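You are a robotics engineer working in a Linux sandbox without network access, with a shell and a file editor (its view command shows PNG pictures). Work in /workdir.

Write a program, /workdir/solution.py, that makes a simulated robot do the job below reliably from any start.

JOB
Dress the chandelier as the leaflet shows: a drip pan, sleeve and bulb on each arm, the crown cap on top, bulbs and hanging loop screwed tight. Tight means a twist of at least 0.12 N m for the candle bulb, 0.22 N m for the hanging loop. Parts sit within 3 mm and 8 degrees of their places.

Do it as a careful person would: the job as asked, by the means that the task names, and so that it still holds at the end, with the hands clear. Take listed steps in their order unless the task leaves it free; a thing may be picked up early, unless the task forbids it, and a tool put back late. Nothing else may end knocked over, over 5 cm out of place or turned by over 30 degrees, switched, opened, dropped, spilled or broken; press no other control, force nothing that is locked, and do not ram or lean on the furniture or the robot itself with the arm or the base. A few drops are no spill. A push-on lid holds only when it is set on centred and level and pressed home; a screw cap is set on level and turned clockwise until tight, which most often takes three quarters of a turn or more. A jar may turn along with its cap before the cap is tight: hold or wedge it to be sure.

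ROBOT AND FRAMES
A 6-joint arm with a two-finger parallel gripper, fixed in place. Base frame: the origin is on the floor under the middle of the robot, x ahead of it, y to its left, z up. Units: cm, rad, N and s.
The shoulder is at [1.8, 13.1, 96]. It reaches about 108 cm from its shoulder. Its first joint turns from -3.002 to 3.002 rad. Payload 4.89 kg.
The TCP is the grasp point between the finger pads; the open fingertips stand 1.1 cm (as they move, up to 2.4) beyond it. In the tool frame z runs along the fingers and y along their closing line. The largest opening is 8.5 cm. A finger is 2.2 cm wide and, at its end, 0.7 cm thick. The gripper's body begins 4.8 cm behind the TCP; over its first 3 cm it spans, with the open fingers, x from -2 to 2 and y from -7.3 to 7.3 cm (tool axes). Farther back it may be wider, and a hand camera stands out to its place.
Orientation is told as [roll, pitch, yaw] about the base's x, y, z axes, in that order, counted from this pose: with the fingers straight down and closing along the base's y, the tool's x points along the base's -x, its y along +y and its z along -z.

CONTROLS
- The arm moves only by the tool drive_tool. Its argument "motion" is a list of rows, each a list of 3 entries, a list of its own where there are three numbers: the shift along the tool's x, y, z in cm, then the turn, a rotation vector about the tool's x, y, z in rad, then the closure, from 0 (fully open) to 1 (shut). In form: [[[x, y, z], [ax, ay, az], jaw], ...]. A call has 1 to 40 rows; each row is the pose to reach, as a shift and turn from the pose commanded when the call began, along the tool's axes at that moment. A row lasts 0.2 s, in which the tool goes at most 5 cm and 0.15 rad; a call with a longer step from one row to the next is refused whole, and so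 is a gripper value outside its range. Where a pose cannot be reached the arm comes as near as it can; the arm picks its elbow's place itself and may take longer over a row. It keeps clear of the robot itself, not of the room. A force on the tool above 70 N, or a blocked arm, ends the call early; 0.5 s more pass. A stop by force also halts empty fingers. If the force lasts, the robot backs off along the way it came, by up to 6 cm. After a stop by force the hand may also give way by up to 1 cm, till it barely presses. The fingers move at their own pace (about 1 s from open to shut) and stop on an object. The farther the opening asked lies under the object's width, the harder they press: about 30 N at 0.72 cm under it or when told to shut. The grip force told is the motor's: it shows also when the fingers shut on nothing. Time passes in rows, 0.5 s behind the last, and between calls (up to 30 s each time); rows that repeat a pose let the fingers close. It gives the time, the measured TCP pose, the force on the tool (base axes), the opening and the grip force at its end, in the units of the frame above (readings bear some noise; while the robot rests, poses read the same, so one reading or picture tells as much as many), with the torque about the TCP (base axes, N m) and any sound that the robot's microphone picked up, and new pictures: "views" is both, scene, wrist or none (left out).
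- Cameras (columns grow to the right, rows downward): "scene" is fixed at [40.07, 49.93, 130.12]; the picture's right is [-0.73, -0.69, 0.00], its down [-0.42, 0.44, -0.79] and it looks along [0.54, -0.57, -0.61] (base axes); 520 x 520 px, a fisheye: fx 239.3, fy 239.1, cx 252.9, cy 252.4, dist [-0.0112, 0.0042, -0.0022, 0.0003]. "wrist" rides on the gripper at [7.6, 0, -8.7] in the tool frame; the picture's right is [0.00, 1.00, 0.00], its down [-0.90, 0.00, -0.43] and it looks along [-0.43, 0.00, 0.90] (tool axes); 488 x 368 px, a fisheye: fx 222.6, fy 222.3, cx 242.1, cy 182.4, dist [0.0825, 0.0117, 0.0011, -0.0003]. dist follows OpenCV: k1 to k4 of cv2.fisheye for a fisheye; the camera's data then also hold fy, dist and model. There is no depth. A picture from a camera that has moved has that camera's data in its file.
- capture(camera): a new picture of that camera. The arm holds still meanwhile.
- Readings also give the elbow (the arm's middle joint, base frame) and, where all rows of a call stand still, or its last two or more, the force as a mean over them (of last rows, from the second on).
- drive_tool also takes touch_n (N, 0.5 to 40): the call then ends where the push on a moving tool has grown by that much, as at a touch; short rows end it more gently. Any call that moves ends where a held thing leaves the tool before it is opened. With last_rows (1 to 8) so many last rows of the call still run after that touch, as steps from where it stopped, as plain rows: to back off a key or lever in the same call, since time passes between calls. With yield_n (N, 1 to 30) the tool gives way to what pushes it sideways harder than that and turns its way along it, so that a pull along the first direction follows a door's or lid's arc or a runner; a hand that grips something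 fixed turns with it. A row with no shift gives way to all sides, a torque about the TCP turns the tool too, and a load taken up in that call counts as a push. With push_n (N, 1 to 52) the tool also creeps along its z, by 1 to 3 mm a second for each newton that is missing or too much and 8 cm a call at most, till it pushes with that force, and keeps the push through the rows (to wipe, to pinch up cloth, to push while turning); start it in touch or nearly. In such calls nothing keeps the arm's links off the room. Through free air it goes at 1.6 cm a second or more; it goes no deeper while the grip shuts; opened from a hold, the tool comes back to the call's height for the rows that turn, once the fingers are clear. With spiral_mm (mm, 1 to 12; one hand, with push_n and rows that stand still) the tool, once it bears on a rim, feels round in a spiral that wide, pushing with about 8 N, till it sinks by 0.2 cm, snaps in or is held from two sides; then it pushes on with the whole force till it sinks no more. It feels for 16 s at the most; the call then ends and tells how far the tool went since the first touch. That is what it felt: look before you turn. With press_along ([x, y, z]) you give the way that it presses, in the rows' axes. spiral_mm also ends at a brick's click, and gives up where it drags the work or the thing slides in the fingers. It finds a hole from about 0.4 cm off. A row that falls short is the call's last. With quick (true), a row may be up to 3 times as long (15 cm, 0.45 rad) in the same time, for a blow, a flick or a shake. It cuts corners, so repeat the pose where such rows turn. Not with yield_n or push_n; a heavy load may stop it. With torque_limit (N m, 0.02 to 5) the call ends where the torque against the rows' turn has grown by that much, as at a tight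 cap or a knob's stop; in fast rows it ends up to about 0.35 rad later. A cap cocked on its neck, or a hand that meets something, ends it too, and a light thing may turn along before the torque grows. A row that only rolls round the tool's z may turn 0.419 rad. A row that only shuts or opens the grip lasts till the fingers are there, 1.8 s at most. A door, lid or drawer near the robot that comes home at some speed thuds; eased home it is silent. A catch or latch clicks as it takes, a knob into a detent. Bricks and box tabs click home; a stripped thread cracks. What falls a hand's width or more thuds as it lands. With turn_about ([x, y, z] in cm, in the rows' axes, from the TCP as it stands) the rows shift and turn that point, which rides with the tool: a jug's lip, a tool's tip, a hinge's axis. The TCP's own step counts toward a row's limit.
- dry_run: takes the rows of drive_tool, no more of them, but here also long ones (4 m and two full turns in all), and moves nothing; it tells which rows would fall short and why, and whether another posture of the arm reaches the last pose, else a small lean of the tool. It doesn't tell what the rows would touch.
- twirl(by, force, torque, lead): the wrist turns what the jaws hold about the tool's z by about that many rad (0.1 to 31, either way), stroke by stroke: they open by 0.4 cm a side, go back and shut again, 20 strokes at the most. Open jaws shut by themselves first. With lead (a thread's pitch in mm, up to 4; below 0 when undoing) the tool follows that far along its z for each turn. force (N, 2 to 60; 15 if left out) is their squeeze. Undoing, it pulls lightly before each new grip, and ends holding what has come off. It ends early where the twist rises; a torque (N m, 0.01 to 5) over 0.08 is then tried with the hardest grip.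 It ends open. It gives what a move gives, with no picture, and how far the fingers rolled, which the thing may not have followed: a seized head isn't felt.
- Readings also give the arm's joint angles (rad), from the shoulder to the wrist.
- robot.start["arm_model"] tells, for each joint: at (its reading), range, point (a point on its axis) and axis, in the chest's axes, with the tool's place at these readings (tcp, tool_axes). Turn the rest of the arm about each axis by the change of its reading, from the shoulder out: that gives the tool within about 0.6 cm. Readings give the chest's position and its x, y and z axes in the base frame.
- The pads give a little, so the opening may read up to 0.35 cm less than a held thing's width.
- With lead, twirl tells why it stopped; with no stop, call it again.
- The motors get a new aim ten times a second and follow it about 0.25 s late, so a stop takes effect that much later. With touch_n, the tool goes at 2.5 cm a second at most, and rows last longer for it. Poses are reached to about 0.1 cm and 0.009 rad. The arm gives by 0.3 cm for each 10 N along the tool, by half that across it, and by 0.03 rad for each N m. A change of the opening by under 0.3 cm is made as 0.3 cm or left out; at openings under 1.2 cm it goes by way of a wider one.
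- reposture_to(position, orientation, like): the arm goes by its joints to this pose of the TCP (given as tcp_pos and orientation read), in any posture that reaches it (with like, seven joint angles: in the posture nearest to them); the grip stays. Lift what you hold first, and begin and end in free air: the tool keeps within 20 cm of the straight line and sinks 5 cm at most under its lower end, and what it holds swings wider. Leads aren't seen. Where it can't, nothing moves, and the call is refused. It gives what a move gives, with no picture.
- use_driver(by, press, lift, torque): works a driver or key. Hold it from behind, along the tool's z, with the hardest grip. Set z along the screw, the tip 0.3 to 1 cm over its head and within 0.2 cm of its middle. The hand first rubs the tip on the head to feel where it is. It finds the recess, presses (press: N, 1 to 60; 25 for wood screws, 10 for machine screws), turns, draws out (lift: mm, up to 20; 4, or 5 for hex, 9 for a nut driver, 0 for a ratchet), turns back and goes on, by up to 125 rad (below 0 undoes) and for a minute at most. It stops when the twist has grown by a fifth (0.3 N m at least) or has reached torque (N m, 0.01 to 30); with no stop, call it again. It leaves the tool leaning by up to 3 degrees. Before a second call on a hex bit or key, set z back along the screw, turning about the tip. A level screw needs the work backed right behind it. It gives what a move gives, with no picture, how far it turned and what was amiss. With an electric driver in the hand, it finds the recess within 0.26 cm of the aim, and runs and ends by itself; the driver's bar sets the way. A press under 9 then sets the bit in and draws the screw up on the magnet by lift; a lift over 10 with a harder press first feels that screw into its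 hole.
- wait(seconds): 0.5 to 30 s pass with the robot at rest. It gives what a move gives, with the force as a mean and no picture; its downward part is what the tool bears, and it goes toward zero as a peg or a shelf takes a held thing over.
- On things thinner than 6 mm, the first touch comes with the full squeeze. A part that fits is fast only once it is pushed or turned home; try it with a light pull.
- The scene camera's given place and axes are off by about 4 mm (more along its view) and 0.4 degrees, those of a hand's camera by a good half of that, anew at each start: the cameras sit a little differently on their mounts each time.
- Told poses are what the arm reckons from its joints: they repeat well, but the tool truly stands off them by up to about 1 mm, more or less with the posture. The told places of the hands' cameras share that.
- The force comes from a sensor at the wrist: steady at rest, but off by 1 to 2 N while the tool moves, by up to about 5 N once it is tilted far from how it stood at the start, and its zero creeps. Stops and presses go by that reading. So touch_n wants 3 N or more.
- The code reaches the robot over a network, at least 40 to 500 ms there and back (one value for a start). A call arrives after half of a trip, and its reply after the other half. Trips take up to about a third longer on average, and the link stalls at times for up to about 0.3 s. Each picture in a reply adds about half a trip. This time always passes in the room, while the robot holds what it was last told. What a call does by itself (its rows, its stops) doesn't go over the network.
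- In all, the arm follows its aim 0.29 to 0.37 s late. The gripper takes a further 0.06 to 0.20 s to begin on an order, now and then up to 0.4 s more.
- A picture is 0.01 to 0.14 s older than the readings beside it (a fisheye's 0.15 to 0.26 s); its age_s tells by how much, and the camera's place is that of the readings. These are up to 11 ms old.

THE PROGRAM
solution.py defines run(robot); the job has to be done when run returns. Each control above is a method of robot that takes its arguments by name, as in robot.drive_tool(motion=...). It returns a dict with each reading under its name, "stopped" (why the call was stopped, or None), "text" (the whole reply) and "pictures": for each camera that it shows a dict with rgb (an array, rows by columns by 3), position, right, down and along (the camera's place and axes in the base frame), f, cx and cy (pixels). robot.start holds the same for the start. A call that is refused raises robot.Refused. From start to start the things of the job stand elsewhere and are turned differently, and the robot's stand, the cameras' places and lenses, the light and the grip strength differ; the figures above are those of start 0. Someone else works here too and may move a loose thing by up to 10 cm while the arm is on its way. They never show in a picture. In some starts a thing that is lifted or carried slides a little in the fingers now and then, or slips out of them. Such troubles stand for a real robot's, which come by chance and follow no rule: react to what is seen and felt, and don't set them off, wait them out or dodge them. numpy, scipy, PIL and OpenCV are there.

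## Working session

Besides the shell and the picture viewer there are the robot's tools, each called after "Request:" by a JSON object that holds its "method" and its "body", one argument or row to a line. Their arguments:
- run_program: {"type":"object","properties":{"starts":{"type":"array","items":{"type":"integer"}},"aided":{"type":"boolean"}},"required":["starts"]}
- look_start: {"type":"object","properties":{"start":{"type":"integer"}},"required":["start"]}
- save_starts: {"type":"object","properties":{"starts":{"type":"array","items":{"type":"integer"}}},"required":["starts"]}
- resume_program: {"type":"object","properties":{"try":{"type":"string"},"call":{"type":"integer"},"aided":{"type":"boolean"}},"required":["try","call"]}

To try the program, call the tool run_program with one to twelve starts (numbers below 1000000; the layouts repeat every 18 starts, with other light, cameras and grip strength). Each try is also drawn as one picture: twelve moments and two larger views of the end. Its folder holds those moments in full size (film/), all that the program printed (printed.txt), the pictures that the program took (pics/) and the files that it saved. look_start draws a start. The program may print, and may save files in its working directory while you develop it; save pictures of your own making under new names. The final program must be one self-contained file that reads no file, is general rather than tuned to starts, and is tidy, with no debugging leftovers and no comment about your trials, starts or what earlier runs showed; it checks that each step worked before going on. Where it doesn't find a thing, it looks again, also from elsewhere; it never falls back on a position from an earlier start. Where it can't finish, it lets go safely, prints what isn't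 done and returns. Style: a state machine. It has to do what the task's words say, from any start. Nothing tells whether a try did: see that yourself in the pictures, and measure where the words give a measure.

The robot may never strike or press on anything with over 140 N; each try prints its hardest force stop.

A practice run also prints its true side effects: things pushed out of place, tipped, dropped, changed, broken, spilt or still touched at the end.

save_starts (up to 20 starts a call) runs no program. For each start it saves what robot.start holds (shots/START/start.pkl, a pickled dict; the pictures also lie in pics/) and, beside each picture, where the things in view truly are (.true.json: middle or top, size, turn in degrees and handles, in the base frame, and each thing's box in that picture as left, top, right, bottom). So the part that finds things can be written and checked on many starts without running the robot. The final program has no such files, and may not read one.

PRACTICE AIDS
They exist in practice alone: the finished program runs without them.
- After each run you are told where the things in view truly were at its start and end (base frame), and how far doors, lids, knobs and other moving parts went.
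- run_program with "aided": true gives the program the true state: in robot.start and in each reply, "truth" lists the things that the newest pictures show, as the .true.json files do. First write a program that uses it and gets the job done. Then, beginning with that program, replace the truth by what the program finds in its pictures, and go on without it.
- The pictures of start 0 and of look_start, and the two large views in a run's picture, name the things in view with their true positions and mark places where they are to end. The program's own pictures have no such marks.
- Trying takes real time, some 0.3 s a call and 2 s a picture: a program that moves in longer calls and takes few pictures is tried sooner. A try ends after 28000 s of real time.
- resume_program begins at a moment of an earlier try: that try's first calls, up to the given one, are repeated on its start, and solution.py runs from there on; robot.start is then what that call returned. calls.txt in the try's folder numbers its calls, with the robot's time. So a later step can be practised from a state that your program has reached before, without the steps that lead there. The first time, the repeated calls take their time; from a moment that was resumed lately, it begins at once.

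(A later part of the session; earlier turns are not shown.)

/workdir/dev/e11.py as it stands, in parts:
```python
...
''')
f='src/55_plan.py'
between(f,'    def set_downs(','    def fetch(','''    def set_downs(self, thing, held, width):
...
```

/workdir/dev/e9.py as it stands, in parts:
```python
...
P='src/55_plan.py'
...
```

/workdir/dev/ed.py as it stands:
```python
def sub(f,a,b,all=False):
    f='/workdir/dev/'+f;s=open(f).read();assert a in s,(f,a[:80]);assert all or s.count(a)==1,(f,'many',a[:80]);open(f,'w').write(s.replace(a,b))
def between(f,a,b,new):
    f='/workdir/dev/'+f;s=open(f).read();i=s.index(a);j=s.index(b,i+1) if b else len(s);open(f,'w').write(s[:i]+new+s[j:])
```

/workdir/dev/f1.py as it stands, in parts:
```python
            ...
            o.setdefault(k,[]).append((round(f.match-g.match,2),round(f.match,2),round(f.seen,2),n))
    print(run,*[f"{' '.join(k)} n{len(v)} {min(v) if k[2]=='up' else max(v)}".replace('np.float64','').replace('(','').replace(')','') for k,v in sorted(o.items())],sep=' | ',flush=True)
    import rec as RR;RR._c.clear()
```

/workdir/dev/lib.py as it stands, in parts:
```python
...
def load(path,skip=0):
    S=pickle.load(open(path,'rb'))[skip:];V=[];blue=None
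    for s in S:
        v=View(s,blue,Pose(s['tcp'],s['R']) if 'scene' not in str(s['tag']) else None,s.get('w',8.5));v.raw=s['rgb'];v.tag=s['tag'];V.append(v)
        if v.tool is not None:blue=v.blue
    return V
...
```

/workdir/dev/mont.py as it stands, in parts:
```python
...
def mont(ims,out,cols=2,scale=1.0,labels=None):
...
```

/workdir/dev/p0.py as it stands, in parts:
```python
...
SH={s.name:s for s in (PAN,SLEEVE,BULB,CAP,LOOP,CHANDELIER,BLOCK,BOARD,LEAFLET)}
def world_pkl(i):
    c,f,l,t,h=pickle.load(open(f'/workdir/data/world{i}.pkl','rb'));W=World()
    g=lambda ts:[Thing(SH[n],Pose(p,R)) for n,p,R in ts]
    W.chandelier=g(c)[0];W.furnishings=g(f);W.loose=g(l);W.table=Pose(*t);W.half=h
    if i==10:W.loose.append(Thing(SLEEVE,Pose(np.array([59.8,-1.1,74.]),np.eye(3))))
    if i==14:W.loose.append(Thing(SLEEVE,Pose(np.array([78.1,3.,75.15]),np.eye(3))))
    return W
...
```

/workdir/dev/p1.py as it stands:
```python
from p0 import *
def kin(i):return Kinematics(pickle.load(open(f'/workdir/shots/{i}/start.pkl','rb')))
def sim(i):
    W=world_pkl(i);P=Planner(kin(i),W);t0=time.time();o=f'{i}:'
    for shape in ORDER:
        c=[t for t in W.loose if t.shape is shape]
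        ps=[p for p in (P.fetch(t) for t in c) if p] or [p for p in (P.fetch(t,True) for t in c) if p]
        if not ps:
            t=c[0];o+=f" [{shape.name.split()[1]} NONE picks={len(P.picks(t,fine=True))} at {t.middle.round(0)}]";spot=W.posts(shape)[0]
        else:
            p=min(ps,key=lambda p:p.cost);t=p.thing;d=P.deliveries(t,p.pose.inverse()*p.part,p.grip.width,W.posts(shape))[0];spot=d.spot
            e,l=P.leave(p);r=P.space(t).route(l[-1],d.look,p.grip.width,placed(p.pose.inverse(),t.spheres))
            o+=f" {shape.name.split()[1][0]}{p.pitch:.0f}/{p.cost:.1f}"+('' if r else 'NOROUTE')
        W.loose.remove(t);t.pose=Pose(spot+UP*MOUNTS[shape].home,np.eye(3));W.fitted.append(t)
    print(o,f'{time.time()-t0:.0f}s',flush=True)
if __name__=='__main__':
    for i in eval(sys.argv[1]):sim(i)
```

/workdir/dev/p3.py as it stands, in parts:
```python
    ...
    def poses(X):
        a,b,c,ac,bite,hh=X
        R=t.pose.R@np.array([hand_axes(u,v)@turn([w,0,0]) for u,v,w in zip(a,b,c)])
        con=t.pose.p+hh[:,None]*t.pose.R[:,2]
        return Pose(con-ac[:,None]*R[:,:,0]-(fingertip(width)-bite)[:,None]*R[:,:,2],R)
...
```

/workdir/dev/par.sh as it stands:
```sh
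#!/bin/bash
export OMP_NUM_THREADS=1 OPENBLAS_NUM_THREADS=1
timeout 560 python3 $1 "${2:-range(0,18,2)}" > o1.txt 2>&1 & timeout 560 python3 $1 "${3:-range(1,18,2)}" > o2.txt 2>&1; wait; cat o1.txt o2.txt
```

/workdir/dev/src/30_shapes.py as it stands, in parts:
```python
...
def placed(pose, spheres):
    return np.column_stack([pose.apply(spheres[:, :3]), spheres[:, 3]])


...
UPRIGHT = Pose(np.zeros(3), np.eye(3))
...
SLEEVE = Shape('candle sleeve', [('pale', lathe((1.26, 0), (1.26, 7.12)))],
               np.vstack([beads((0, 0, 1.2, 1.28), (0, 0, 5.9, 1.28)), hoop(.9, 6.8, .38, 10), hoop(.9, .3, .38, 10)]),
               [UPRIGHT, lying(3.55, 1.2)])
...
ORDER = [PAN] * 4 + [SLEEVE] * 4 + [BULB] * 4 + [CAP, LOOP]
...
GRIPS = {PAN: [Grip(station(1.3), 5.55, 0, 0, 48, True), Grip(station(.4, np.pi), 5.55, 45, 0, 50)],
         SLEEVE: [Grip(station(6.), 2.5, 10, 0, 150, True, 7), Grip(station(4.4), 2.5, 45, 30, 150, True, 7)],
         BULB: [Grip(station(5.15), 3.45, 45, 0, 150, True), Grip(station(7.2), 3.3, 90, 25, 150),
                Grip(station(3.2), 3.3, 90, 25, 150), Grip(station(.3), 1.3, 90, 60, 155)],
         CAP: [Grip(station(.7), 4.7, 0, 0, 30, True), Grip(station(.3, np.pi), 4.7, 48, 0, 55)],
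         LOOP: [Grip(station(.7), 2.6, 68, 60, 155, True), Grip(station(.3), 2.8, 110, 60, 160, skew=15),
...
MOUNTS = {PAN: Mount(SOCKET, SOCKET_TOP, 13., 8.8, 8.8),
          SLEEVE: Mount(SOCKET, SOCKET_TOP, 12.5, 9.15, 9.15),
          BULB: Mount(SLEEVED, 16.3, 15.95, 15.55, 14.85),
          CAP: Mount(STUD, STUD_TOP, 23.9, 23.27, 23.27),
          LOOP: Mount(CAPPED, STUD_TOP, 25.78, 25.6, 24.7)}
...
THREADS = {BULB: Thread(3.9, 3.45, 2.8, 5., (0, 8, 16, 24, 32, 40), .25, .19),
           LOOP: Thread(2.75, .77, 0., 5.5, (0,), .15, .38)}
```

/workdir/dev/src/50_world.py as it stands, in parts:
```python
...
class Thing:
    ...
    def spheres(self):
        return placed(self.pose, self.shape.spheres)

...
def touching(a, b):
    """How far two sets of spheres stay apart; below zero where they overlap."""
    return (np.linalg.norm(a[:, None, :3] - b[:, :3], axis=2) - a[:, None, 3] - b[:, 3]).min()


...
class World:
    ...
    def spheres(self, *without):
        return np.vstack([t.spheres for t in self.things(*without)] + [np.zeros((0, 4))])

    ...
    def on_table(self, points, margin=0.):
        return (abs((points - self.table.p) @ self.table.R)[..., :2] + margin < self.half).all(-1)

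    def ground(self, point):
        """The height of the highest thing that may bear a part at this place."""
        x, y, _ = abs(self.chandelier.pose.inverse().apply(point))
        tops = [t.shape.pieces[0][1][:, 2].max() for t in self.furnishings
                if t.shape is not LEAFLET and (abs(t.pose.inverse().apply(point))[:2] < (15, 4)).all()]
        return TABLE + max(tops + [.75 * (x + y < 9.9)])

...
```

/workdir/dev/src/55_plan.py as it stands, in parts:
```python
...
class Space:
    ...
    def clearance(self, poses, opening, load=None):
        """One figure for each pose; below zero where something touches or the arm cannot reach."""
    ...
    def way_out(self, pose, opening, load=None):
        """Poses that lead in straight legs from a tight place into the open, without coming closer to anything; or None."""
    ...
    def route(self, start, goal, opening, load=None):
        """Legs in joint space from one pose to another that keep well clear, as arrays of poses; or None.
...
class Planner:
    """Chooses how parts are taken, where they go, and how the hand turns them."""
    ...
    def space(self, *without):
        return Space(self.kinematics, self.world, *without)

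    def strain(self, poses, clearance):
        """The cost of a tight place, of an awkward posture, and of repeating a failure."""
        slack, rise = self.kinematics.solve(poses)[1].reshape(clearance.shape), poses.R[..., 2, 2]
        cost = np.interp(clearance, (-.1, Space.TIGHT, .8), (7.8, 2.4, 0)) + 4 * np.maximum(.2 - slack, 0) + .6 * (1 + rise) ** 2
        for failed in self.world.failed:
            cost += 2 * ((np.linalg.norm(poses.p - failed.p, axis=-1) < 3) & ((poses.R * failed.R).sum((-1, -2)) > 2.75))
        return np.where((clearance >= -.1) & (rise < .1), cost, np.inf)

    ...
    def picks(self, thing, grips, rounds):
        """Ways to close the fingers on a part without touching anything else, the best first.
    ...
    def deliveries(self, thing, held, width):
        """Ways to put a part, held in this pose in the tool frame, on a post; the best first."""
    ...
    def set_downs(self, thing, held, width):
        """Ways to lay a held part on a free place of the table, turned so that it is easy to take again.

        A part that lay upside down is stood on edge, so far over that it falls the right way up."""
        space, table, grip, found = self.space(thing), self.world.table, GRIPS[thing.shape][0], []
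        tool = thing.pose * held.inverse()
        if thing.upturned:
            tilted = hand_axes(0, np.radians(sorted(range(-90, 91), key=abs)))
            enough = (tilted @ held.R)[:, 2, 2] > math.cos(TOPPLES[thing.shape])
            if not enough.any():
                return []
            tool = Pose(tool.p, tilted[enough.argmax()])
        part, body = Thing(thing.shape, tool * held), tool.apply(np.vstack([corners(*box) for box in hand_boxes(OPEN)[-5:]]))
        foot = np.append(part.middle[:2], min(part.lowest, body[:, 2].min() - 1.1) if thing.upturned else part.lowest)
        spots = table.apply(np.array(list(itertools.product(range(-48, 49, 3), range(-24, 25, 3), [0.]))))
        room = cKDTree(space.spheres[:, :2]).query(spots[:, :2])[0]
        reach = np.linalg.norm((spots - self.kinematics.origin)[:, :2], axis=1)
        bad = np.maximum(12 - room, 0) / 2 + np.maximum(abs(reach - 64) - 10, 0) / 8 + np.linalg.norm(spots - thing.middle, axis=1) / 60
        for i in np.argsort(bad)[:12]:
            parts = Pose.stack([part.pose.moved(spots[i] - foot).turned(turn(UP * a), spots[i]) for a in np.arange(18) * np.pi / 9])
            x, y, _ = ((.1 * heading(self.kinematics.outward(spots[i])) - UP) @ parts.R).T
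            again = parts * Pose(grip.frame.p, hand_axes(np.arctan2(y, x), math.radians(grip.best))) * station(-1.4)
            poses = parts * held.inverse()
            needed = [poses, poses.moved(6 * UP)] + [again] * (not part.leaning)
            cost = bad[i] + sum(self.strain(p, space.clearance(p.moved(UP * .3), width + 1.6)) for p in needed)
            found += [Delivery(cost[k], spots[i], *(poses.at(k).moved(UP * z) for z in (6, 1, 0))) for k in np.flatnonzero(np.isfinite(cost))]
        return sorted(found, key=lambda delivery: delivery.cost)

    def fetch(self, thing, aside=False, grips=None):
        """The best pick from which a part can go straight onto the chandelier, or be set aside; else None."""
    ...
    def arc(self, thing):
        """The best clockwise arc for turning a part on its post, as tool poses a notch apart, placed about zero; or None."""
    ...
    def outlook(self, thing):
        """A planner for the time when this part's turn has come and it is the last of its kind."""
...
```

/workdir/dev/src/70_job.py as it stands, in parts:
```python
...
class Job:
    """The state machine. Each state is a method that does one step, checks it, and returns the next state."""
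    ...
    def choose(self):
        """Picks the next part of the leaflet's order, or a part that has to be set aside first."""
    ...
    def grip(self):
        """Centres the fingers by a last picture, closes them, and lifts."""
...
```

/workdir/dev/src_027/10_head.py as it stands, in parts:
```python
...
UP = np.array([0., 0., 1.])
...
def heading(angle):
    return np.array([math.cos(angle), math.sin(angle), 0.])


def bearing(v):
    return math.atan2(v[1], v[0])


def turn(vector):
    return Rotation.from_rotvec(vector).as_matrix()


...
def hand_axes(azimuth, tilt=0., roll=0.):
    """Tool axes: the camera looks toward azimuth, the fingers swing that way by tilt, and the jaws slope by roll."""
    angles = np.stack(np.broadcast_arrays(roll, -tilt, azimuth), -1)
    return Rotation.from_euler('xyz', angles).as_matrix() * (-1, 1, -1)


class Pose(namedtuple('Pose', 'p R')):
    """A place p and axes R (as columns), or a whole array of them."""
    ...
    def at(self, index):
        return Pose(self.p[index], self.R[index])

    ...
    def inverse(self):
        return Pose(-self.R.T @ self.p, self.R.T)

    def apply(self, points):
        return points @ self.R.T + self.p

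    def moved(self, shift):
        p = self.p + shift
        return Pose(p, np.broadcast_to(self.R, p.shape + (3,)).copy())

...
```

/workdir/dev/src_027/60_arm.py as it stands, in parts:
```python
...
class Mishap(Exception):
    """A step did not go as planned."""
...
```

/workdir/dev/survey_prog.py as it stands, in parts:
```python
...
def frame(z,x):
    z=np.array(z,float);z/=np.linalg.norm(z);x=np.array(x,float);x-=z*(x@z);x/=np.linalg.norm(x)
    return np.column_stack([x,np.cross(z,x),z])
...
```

View /workdir/dev/m.png

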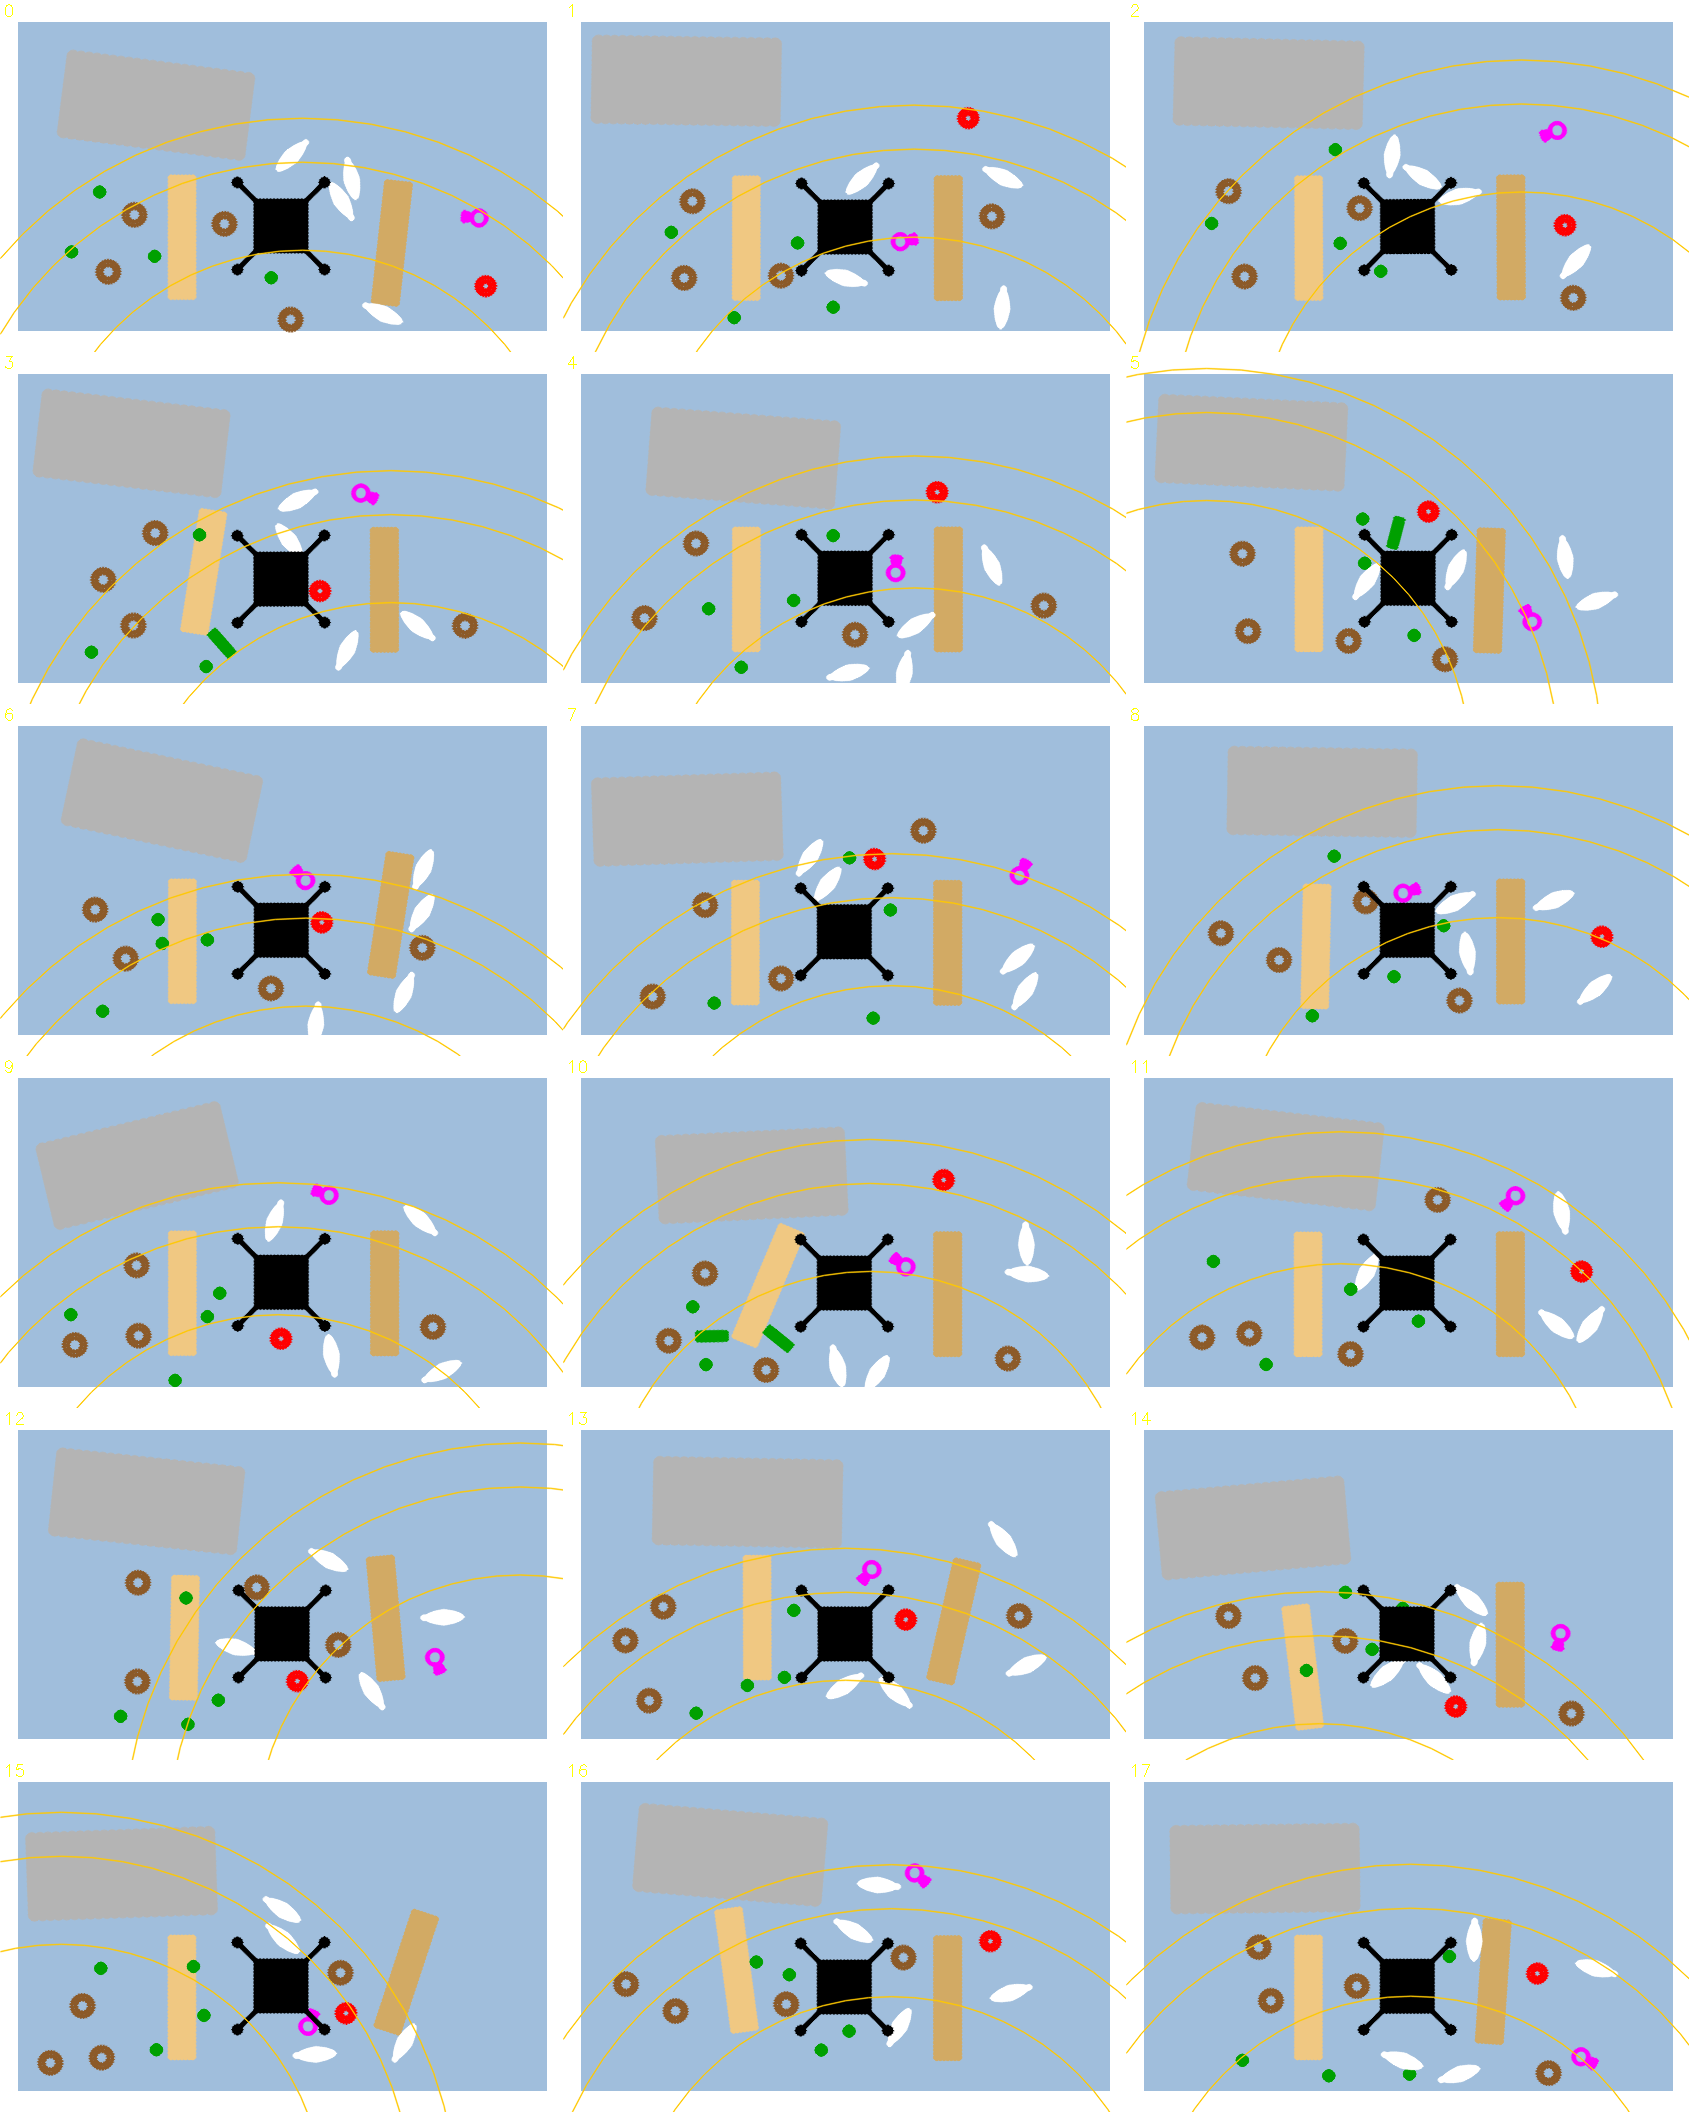

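```bash
cd /workdir/dev; cat > synth.py <<'E'
from p1 import *
WS=[world_pkl(i) for i in range(18)]
POOL={s:[W.chandelier.pose.p*0+W.table.inverse().apply(t.middle) for W in WS for t in W.loose if t.shape is s] for s in ORDER}
def make(seed):
    g=np.random.default_rng(seed);i=seed%18;W=world_pkl(i);W.loose=[]
    for k in g.permutation(14):
        s=ORDER[k]
        while True:
            p=W.table.apply(POOL[s][g.integers(len(POOL[s]))]+g.uniform(-5,5,3));p[2]=74
            rest=s.rests[int(s is SLEEVE and g.random()<.06)]
            t=Thing(s,Pose(p,turn(UP*g.uniform(0,6.28)))*rest)
            if s is SLEEVE and rest is UPRIGHT and W.ground(p)==75.2 and g.random()<.5:t.pose=t.pose.moved(UP*1.3)
            if W.on_table(p,3) and np.linalg.norm((p-kin_[i].origin)[:2])<99 and touching(t.spheres,W.spheres())>(-.05 if t.lowest>74.5 else .1):break
        W.loose.append(t)
    return i,W
kin_=[kin(i) for i in range(18)]
def job(i,W):
    J=Job.__new__(Job);J.world=W;J.kinematics=kin_[i];J.planner=Planner(kin_[i],W);J.setbacks=0;J.towing=None;J.thing=None
    J.awkward=[t for t in W.loose if not J.planner.outlook(t).fetch(t)];return J
def sim(seed,verbose=False):
    i,W=make(seed);t0=time.time();J=job(i,W);P=J.planner;o='';here=Pose(kin_[i].origin*(1,1,0)+51*heading(bearing(W.chandelier.pose.p))+UP*109,hand_axes(bearing(W.chandelier.pose.p),-.1));res='ok';n=0
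    def go(goal,opening,thing=None,held=None):
        nonlocal here
        ok=(P.space(thing) if thing else P.space()).route(here,goal,opening,placed(held,thing.shape.spheres) if held else None)
        if ok:here=goal
        return ok
    while True:
        try:
            st=J.choose()
            if st==J.finish:
                res='ok' if len(W.fitted)==14 else 'FAIL patience';break
            t,p=J.thing,J.pick;nm=t.shape.name.split()[1][0];J.venture=p.pose
            if not go(p.empty[-1],p.opening):raise Mishap('noway '+nm)
            held=p.pose.inverse()*p.part;t.pose=p.part;here=p.laden[-1];J.venture=None
            if J.towing:
                pan,pts=J.towing;pan.pose=UPRIGHT.moved(pts[-2]);o+=' TOW'
            ends=(P.set_downs if J.aside else P.deliveries)(t,held,p.grip.width)
            d=next((e for e in ends[:12] if go(e.look,p.grip.width,t,held)),None)
            if not d:J.venture=p.pose;raise Mishap('nocarry '+nm)
            if J.aside:
                t.pose=d.release*held;J.awkward=[x for x in J.awkward if x is not t];o+=f' {nm}>{p.cost:.0f}'
            else:
                W.loose.remove(t);W.fitted.append(t);t.pose=Pose(d.spot+UP*MOUNTS[t.shape].rest,(d.release*held).R);J.setbacks=0
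                w=P.space().way_out(d.release,p.grip.width+1.6);here=w[-1] if w else d.release.moved(UP*3)
                if not w:o+=' NOOUT'+nm
                if t.slack:
                    th=THREADS[t.shape];arc=P.arc(t);S=P.space()
                    for k in range(0,len(arc.p) if arc else 0,12):
                        w=S.way_out(arc.at(k).moved(t.pose.p),th.clearing)
                        if w and go(w[-1],th.clearing):break
                    else:res='FAIL arc '+nm;break
                    t.slack=False;t.pose.p[2]=74+MOUNTS[t.shape].home
        except Mishap as e:
            o+=f' !{e}';J.setbacks+=1;n+=1
            if getattr(J,'venture',None):W.failed.append(J.venture);J.venture=None
            if n>=(2 if 'reach' in str(e) else 6):
                s=ORDER[len(W.fitted)];res='FAIL '+str([(np.round(W.chandelier.pose.inverse().apply(t.middle)[:2]).tolist(),round(np.linalg.norm((t.middle-kin_[i].origin)[:2]))) for t in W.loose if t.shape is s])
                pickle.dump((i,[(t.shape.name,tuple(t.pose)) for t in W.loose],[(t.shape.name,tuple(t.pose)) for t in W.fitted]),open(f'/workdir/data/fail{seed}.pkl','wb'));break
            J.awkward=[t for t in W.loose if not P.outlook(t).fetch(t)]
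    print(seed,f'L{i}',res,o,f'{time.time()-t0:.0f}s',flush=True)
def failed(seed):
    i,l,f=pickle.load(open(f'/workdir/data/fail{seed}.pkl','rb'));W=world_pkl(i)
    W.loose=[Thing(SH[n],Pose(*p)) for n,p in l];W.fitted=[Thing(SH[n],Pose(*p)) for n,p in f]
    for t in W.fitted:t.slack=False
    return i,W
if __name__=='__main__':
    for s in eval(sys.argv[1]):sim(s)
E
export OMP_NUM_THREADS=1 OPENBLAS_NUM_THREADS=1
nohup python3 synth.py "range(0,72,2)" > s1.txt 2>&1 &
nohup python3 synth.py "range(1,72,2)" > s2.txt 2>&1 &
sleep 560; cat s1.txt s2.txt
```

```text
0 L0 ok  b>2 l>2 16s
2 L2 ok  b>3 b>3 19s
4 L4 ok  b>1 b>4 22s
6 L6 ok  b>1 13s
8 L8 ok  b>2 l>4 b>2 33s
10 L10 ok  b>1 b>2 17s
12 L12 ok  b>1 l>2 17s
1 L1 ok  b>2 15s
3 L3 ok  b>2 l>2 21s
5 L5 ok  b>4 b>3 22s
7 L7 FAIL [([5.0, 12.0], 71)]  c>1 b>2 !no candle sleeve is within reach !no candle sleeve is within reach 462s
9 L9 ok  b>1 20s
```

```bash
sleep 575; cd /workdir/dev; cat s1.txt s2.txt | grep -c ok;  cat s1.txt s2.txt | grep -E "FAIL|!|TOW|NOOUT|Error"
```

```text
39
14 L14 FAIL [([5.0, -13.0], 97)]  c>2 b>1 b>1 b>2 s>4 !no candle bulb is within reach !no candle bulb is within reach 557s
7 L7 FAIL [([5.0, 12.0], 71)]  c>1 b>2 !no candle sleeve is within reach !no candle sleeve is within reach 462s
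```

```bash
sleep 575; cd /workdir/dev; cat s1.txt s2.txt | grep -c ok;  cat s1.txt s2.txt | grep -E "FAIL|!|TOW|NOOUT|Error"
```

```text
58
14 L14 FAIL [([5.0, -13.0], 97)]  c>2 b>1 b>1 b>2 s>4 !no candle bulb is within reach !no candle bulb is within reach 557s
32 L14 FAIL [([10.0, -9.0], 95)]  b>1 b>1 !no candle bulb is within reach !no candle bulb is within reach 498s
7 L7 FAIL [([5.0, 12.0], 71)]  c>1 b>2 !no candle sleeve is within reach !no candle sleeve is within reach 462s
```

```bash
sleep 575; cd /workdir/dev; cat s1.txt s2.txt | grep -c ok;  cat s1.txt s2.txt | grep -E "FAIL|!|TOW|NOOUT|Error"
```

```text
66
14 L14 FAIL [([5.0, -13.0], 97)]  c>2 b>1 b>1 b>2 s>4 !no candle bulb is within reach !no candle bulb is within reach 557s
32 L14 FAIL [([10.0, -9.0], 95)]  b>1 b>1 !no candle bulb is within reach !no candle bulb is within reach 498s
50 L14 FAIL [([9.0, -8.0], 94)]  b>10 !no candle bulb is within reach !no candle bulb is within reach 481s
7 L7 FAIL [([5.0, 12.0], 71)]  c>1 b>2 !no candle sleeve is within reach !no candle sleeve is within reach 462s
```

```bash
sleep 200; cd /workdir/dev; cat s1.txt s2.txt | grep -c ok;  cat s1.txt s2.txt | grep -E "FAIL|!|TOW|NOOUT|Error"; cat s1.txt s2.txt | grep -E ">([6-9]|1[0-9])"; cat > g2.py <<'E'
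from synth import *
I=[]
for s in eval(sys.argv[1]):
    i,W=failed(s);im=top(W,7);T=W.table.inverse();o=T.apply(kin_[i].origin);print(s,i,o.round(0),kin_[i].origin.round(1));I.append(im)
mont(I,'m.png',2,1,[str(s) for s in eval(sys.argv[1])])
for i in range(18):
    W=WS[i];print(i,W.table.inverse().apply(kin_[i].origin).round(0),round(np.linalg.norm((W.chandelier.pose.p-kin_[i].origin)[:2])),sorted((round(np.linalg.norm((t.middle-kin_[i].origin)[:2])),t.shape.name.split()[1][0]) for t in W.loose)[-4:])
E
python3 g2.py "[7,14,32,50]"
```

```text
66
14 L14 FAIL [([5.0, -13.0], 97)]  c>2 b>1 b>1 b>2 s>4 !no candle bulb is within reach !no candle bulb is within reach 557s
32 L14 FAIL [([10.0, -9.0], 95)]  b>1 b>1 !no candle bulb is within reach !no candle bulb is within reach 498s
50 L14 FAIL [([9.0, -8.0], 94)]  b>10 !no candle bulb is within reach !no candle bulb is within reach 481s
7 L7 FAIL [([5.0, 12.0], 71)]  c>1 b>2 !no candle sleeve is within reach !no candle sleeve is within reach 462s
50 L14 FAIL [([9.0, -8.0], 94)]  b>10 !no candle bulb is within reach !no candle bulb is within reach 481s
58 L4 ok  p>6 23s
64 L10 ok  b>7 26s
33 L15 ok  b>1 l>10 b>1 25s
43 L7 ok  b>1 b>1 b>1 p>6 22s
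47 L11 ok  b>7 27s
51 L15 ok  b>6 l>9 b>3 41s
57 L3 ok  l>1 s>0 c>6 p>6 36s
7 7 [ 11. -84.  22.] [ 6.  0. 96.]
14 14 [-20. -92.  22.] [ 6. -0. 96.]
32 14 [-20. -92.  22.] [ 6. -0. 96.]
50 14 [-20. -92.  22.] [ 6. -0. 96.]
0 [  5. -77.  22.] 66 [(78, 'p'), (79, 's'), (82, 'b'), (87, 's')]
1 [ 16. -74.  22.] 64 [(76, 'b'), (82, 's'), (85, 'p'), (88, 'c')]
2 [ 26. -64.  22.] 58 [(75, 'p'), (81, 's'), (88, 's'), (90, 'p')]
3 [ 25. -77.  22.] 70 [(86, 'b'), (87, 's'), (92, 'p'), (93, 'p')]
4 [ 16. -74.  22.] 64 [(74, 's'), (81, 'p'), (82, 'c'), (86, 'p')]
5 [-46. -54.  22.] 62 [(76, 'c'), (81, 'l'), (94, 'b'), (96, 'b')]
6 [  5. -89.  22.] 77 [(86, 's'), (89, 'l'), (95, 'b'), (95, 'p')]
7 [ 11. -84.  22.] 73 [(90, 's'), (91, 'b'), (91, 'l'), (96, 'p')]
8 [ 20. -68.  22.] 61 [(70, 'p'), (71, 'p'), (83, 's'), (85, 'p')]
9 [ -1. -79.  22.] 67 [(78, 'p'), (81, 'b'), (88, 'b'), (88, 'l')]
10 [  6. -69.  22.] 58 [(69, 'b'), (70, 'p'), (75, 'b'), (82, 'c')]
11 [-15. -67.  22.] 58 [(78, 'p'), (80, 'c'), (84, 'l'), (87, 'b')]
12 [ 54. -58.  22.] 71 [(94, 'p'), (94, 's'), (95, 's'), (105, 'p')]
13 [  0. -82.  22.] 71 [(85, 'l'), (85, 'p'), (87, 'p'), (99, 'b')]
14 [-20. -92.  22.] 83 [(88, 's'), (90, 's'), (95, 'b'), (97, 'l')]
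15 [-50. -62.  22.] 71 [(79, 'b'), (83, 'p'), (84, 'b'), (86, 'b')]
16 [ 11. -74.  22.] 63 [(76, 'c'), (85, 'b'), (87, 'p'), (88, 'l')]
17 [  1. -74.  22.] 62 [(71, 'c'), (74, 'b'), (79, 'b'), (79, 'p')]
```

View /workdir/dev/m.png

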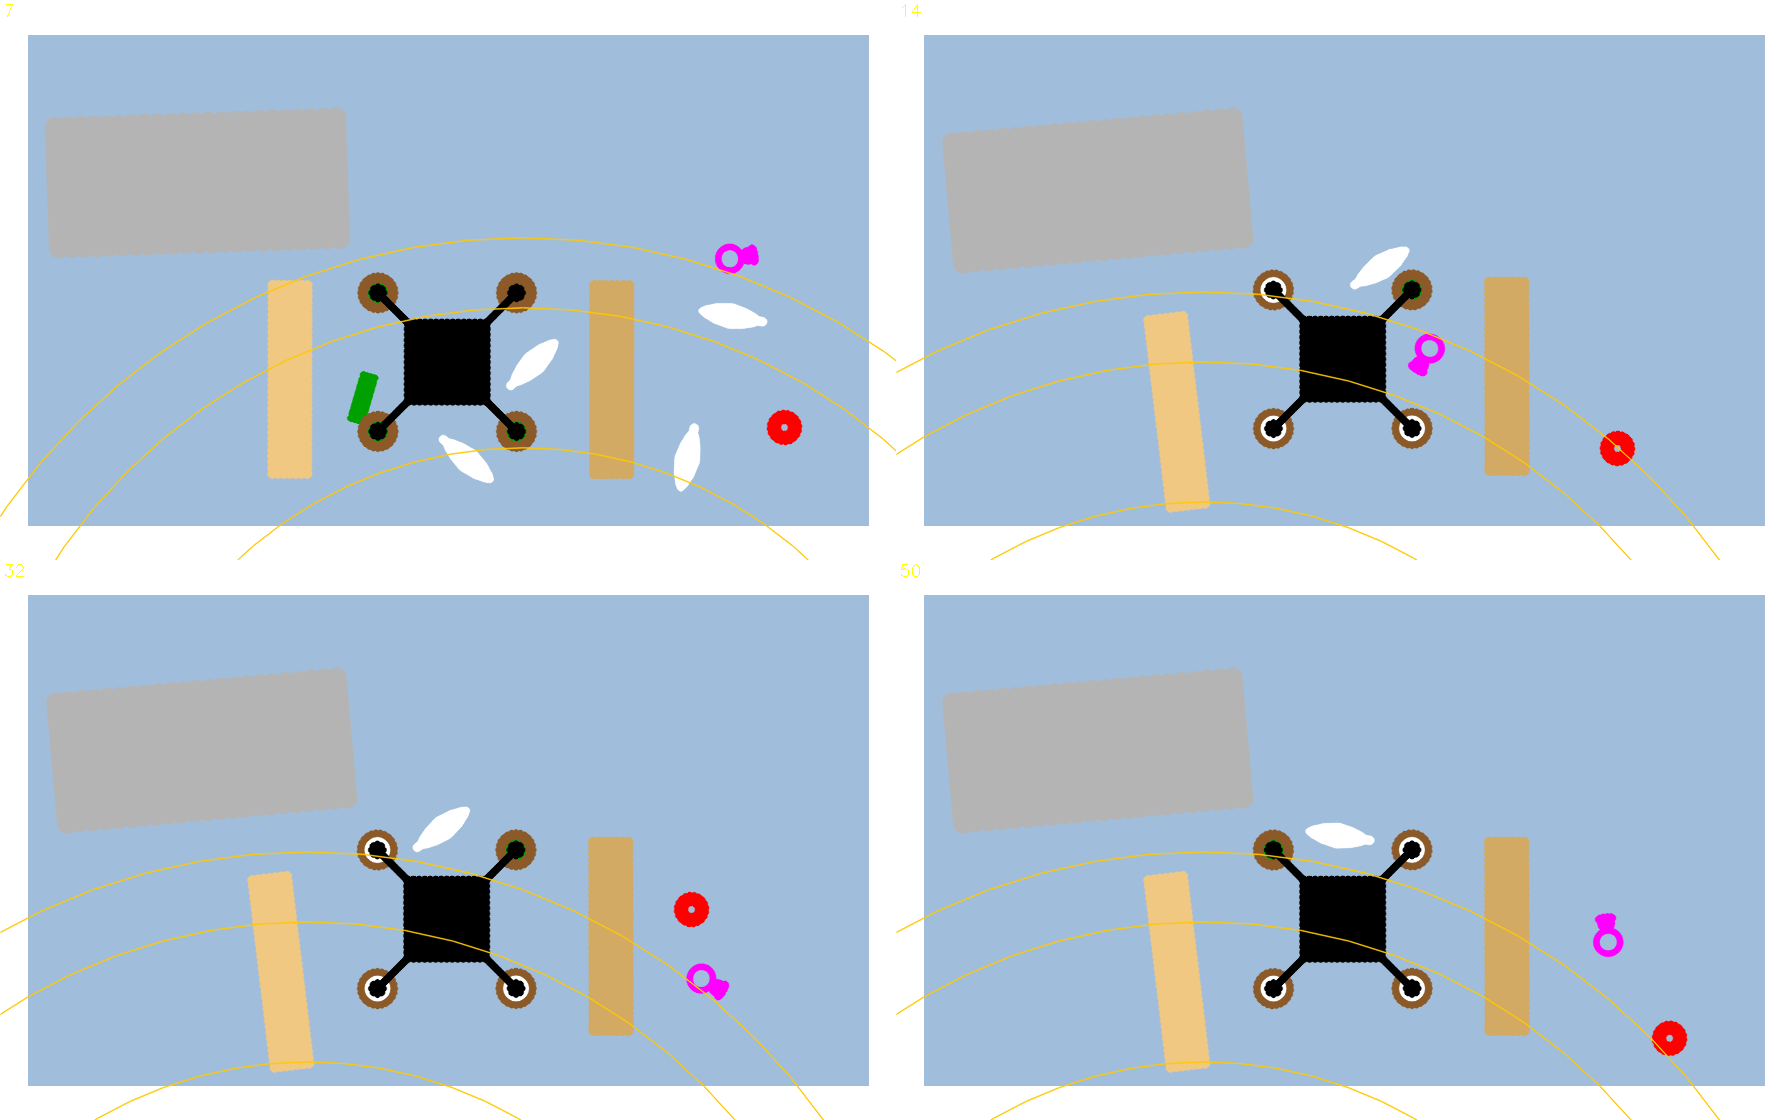

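```bash
cd /workdir/dev; cat s1.txt s2.txt | wc -l; tail -qn2 s1.txt s2.txt; pkill -f synth.py; cat p2.py | head -40; cat > g3.py <<'E'
from synth import *
for s in eval(sys.argv[1]):
    i,F=failed(s);t=[t for t in F.loose if t.shape is ORDER[len(F.fitted)]][0]
    _,W=make(s);t=min(W.loose,key=lambda x:np.linalg.norm(x.middle-t.middle));P=Planner(kin_[i],W)
    for alone in (0,1):
        if alone:W.loose=[t]
        for r in (0,8,24):
            t0=time.time();K=P.picks(t,GRIPS[t.shape],r)
            print(s,'alone' if alone else 'start',r,len(K),[(round(k.cost,1),k.grip.frame.p[2],round(k.pitch),round(float(P.space(t).clearance(k.pose,k.opening)),2)) for k in K[:3]],f'{time.time()-t0:.0f}s',flush=True)
        t0=time.time();k=P.fetch(t,True);print('  fetch',k and round(k.cost,1),f'{time.time()-t0:.0f}s',flush=True)
E
./par.sh g3.py "[7,14]" "[32,50]" | sed 's/np.float64//g'
```

```text
70
64 L10 ok  b>7 26s
66 L12 ok  b>1 b>1 45s
69 L15 ok  l>5 b>1 b>1 204s
71 L17 ok  b>2 l>3 24s
from p1 import *
def hand_img(W,pose,opening,target,k=14,load=None):
    "top and two side views around target"
    ims=[];T=W.table.R
    for a,b in ((T[:,0],T[:,1]),(T[:,0],UP),(T[:,1],UP)):
        im=np.full((440,440,3),255,np.uint8);c=target+UP*9*(b@UP)
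        f=lambda p:(int((220+(p-c)@a*k)*16),int((220-(p-c)@b*k)*16))
        col={PAN:(40,90,140),SLEEVE:(0,160,0),BULB:(200,200,0),CAP:(0,0,255),LOOP:(255,0,255),CHANDELIER:(0,0,0),BLOCK:(100,170,210),BOARD:(130,200,240),LEAFLET:(180,180,180)}
        for t in W.things():
            for s in t.spheres:
                if np.linalg.norm((s[:3]-target)[:2])<20:cv2.circle(im,f(s[:3]),int(s[3]*k*16),col[t.shape],1,cv2.LINE_AA,4)
        if pose is not None:
            for bx in hand_boxes(opening):
                cv2.polylines(im,[cv2.convexHull(np.array([f(p) for p in pose.apply(corners(*bx))]))],True,(255,0,0),1,cv2.LINE_AA,4)
        ims.append(im)
    return ims
def near(W,xy):return min(W.loose,key=lambda t:np.linalg.norm(t.middle[:2]-xy))
def stage(W,shape,keep):
    for s in ORDER:
        if s is shape:break
        t=next(t for t in W.loose if t.shape is s and t is not keep);W.loose.remove(t);t.pose=Pose(W.posts(s)[0]+UP*MOUNTS[s].home,np.eye(3));W.fitted.append(t)
if __name__=='__main__':
  ims=[];L=[]
  for i,xy in eval(sys.argv[1]):
    W=world_pkl(i);t=near(W,xy);P=Planner(kin(i),W);ps=P.picks(t,fine=True);print(i,t.shape.name,t.middle,len(ps),[(round(p.cost,1),p.pitch,bool(P.leave(p))) for p in ps[:3]])
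    ims.append(hand_img(W,ps[0].pose if ps else None,ps[0].opening if ps else 0,t.middle)[0]);L.append(f'{i} {t.shape.name}')
  mont(ims,'m.png',4,1,L)
def why(S,pose,opening):
    q,sl=S.kinematics.solve(pose);P,arm=S.kinematics.chain(q);d=np.linalg.norm(arm[0][:,None]-S.spheres[:,:3],axis=2)-S.spheres[:,3]-Kinematics.RADII[:,None]
    o=[];i=0
    for n,(c,_) in zip('upper elbow fore w1 w2 w3'.split(),Kinematics.LINKS):
        e=d[i:i+c];a,b=np.unravel_index(e.argmin(),e.shape);i+=c
        if e.min()<2:o.append(f'{n}[{a}] {e.min():.2f} at {S.world.chandelier.pose.inverse().apply(S.spheres[b,:3]).round(1)}')
    return f'hand {hand_gap(P,opening,S.spheres)[0]:.2f} '+'; '.join(o)
7 start 0 48 [((2.1), (4.4), 90, 0.83), ((2.2), (4.4), 90, 0.82), ((2.6), (4.4), 90, 0.82)] 0s
7 start 8 10104 [((1.8), (4.4), 94, 0.8), ((1.8), (4.4), 94, 0.83), ((1.8), (4.4), 93, 0.8)] 4s
7 start 24 9600 [((1.8), (4.4), 94, 0.81), ((1.8), (4.4), 93, 0.8), ((1.8), (4.4), 94, 0.81)] 10s
  fetch None 17s
7 alone 0 48 [((2.1), (4.4), 90, 0.83), ((2.2), (4.4), 90, 0.82), ((2.6), (4.4), 90, 0.82)] 0s
7 alone 8 10136 [((1.8), (4.4), 93, 0.82), ((1.8), (4.4), 94, 0.83), ((1.8), (4.4), 94, 0.78)] 4s
7 alone 24 9321 [((1.8), (4.4), 94, 0.83), ((1.8), (4.4), 94, 0.8), ((1.8), (4.4), 94, 0.83)] 9s
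  fetch None 16s
14 start 0 0 [] 0s
14 start 8 0 [] 4s
14 start 24 0 [] 8s
  fetch None 12s
14 alone 0 0 [] 0s
14 alone 8 0 [] 3s
14 alone 24 0 [] 7s
  fetch None 11s
32 start 0 0 [] 0s
32 start 8 0 [] 3s
32 start 24 0 [] 8s
  fetch None 12s
32 alone 0 0 [] 0s
32 alone 8 0 [] 3s
32 alone 24 0 [] 8s
  fetch None 11s
50 start 0 0 [] 0s
50 start 8 0 [] 3s
50 start 24 0 [] 8s
  fetch None 12s
50 alone 0 0 [] 0s
50 alone 8 0 [] 3s
50 alone 24 0 [] 7s
  fetch None 10s
```

```bash
cd /workdir/dev; cat > g4.py <<'E'
from synth import *
from p2 import hand_img,why
s=7
i,F=failed(s);t=[t for t in F.loose if t.shape is ORDER[len(F.fitted)]][0]
_,W=make(s);t=min(W.loose,key=lambda x:np.linalg.norm(x.middle-t.middle));P=Planner(kin_[i],W)
K=P.picks(t,GRIPS[t.shape],0)
for k in K[:40:4]:
    held=k.pose.inverse()*k.part;e=P.set_downs(t,held,k.grip.width);load=placed(k.pose.inverse(),t.spheres)
    a=P.space().way_out(k.pose,k.opening);b=P.space(t).way_out(k.pose,k.grip.width,load)
    print(round(k.cost,1),k.pitch,k.grip.frame.p[2],len(e),bool(a),bool(b),len(P.deliveries(t,held,k.grip.width)),np.round(k.part.R[:,2]@t.pose.R[:,2]))
E
python3 g4.py
```

```text
2.1 90.0 4.4 0 True True 0 1.0
2.9 100.0 6.0 0 True True 0 1.0
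3.4 90.0 6.0 0 True True 0 1.0
3.5 90.0 6.0 0 True True 0 1.0
3.6 100.0 4.4 0 True True 0 -1.0
3.9 -90.0 6.0 0 True True 6 1.0
4.6 -100.0 4.4 0 True True 0 -1.0
4.7 100.0 4.4 0 True True 0 -1.0
5.8 -100.0 4.4 0 True True 0 1.0
7.5 100.0 4.4 0 True True 0 1.0
```

```bash
cd /workdir/dev; cat > e14.py <<'E'
from ed import *
f='src/55_plan.py'
sub(f,'''        for i in np.argsort(bad)[:12]:
            parts''','''        pitch = math.radians(grip.best if part.pose.R[2, 2] > .7 else max(grip.best, 45))
        for i in np.argsort(bad)[:12]:
            parts''')
sub(f,"np.arctan2(y, x), math.radians(grip.best))","np.arctan2(y, x), pitch)")
sub(f,'''            needed = [poses, poses.moved(6 * UP)] + [again] * (not part.leaning)
            cost = bad[i] + sum(self.strain(p, space.clearance(p.moved(UP * .3), width + 1.6)) for p in needed)
''','''            down, above, later = (self.strain(p, space.clearance(p.moved(UP * .3), width + 1.6))
                                  for p in (poses, poses.moved(6 * UP), again))
            cost = bad[i] + down + above + np.minimum(later, 5)
''')
sub('synth.py','''def make(seed):
    g=np.random.default_rng(seed);i=seed%18;W=world_pkl(i);W.loose=[]
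''','''def stand(seed,W):
    i=seed%18;kin_[i]=kin(i)
    if seed>=100:
        g=np.random.default_rng(seed+99999);o=(g.choice([-1,1])*g.uniform(42,56),g.uniform(-64,-53)) if g.random()<.17 else (g.uniform(-24,27),-np.clip(g.normal(76,8),63,93))
        kin_[i].origin=W.table.apply(np.array([*o,22.]))
def make(seed):
    g=np.random.default_rng(seed);i=seed%18;W=world_pkl(i);W.loose=[];stand(seed,W)
''')
sub('synth.py',"W=world_pkl(i)\n    W.loose=[Thing","W=world_pkl(i);stand(seed,W)\n    W.loose=[Thing")
sub('synth.py',"(2 if 'reach'","(1 if 'reach'")
sub('synth.py',"[:2])<99","[:2])<103")
sub('synth.py',"51*heading(bearing(W.chandelier.pose.p))+UP*109,hand_axes(bearing(W.chandelier.pose.p),-.1)","51*heading(bearing(W.chandelier.pose.p-kin_[i].origin))+UP*109,hand_axes(bearing(W.chandelier.pose.p-kin_[i].origin),-.1)")
sub('synth.py',"print(seed,f'L{i}',res","print(seed,f'D{np.linalg.norm((W.chandelier.pose.p-kin_[i].origin)[:2]):.0f}',res")
E
python3 e14.py; export OMP_NUM_THREADS=1 OPENBLAS_NUM_THREADS=1
nohup python3 synth.py "[7]+list(range(100,260,2))" > s1.txt 2>&1 &
nohup python3 synth.py "range(101,260,2)" > s2.txt 2>&1 &
sleep 5; cat > w.sh <<'E'
#!/bin/bash
cd /workdir/dev; for i in $(seq 1 ${1:-57}); do pgrep -f synth.py >/dev/null || break; sleep 10; done; cat s1.txt s2.txt | wc -l
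E
chmod +x w.sh; (while pgrep -f "python3 synth" >/dev/null; do sleep 10; done; cat s1.txt s2.txt | grep -c ok;  cat s1.txt s2.txt | grep -E "FAIL|!|TOW|NOOUT|Error")
```

```text
0
```

```bash
cd /workdir/dev; ps aux | grep synth | head; cat s1.txt s2.txt | tail -30
```

```text
agent    30560  0.0  0.0   4320  2660 ?        S    08:36   0:00 grep synth
106 D76 ok  b>2 b>2 b>1 20s
108 D59 ok  c>2 b>1 18s
110 D71 ok  b>1 l>3 21s
112 D81 FAIL [([6.0, -8.0], 91)]  !no crown cap is within reach 159s
114 D68 ok  b>1 b>4 20s
116 D71 ok  b>2 23s
118 D62 ok  b>3 14s
120 D70 ok  c>3 14s
122 D57 ok  13s
124 D78 FAIL [([11.0, -20.0], 101)]  b>1 b>1 b>1 !no candle bulb is within reach 206s
126 D68 ok  b>1 l>1 b>2 b>2 21s
128 D72 ok  b>1 b>1 TOW s>1 57s
130 D77 ok  l>3 18s
132 D63 ok  13s
101 D56 ok  l>1 b>1 17s
103 D84 FAIL [([6.0, -16.0], 98)]  b>1 b>8 !no candle bulb is within reach 321s
105 D77 ok  b>5 b>4 26s
107 D60 ok  b>3 12s
109 D82 FAIL [([13.0, -2.0], 92)]  b>9 !no drip pan is within reach 102s
111 D55 ok  b>1 p>5 18s
113 D71 ok  l>0 b>3 18s
115 D64 ok  b>5 c>2 c>5 20s
117 D70 ok  b>1 18s
119 D54 ok  l>0 b>1 b>2 15s
121 D73 ok  l>0 13s
123 D60 ok  b>3 l>1 17s
125 D68 ok  l>3 24s
127 D58 ok  b>2 17s
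129 D66 ok  b>4 l>1 19s
131 D54 ok  13s
```

```bash
cd /workdir/dev; while pgrep -f "synth.py [[r]" >/dev/null; do sleep 10; done; cat s1.txt s2.txt | grep -c ok;  cat s1.txt s2.txt | grep -E "FAIL|!|TOW|NOOUT|Error"
```

```text
Still running in the background as job /tmp/bash_jobs.1000/ae773eb39ab3 (pid 30576).
```

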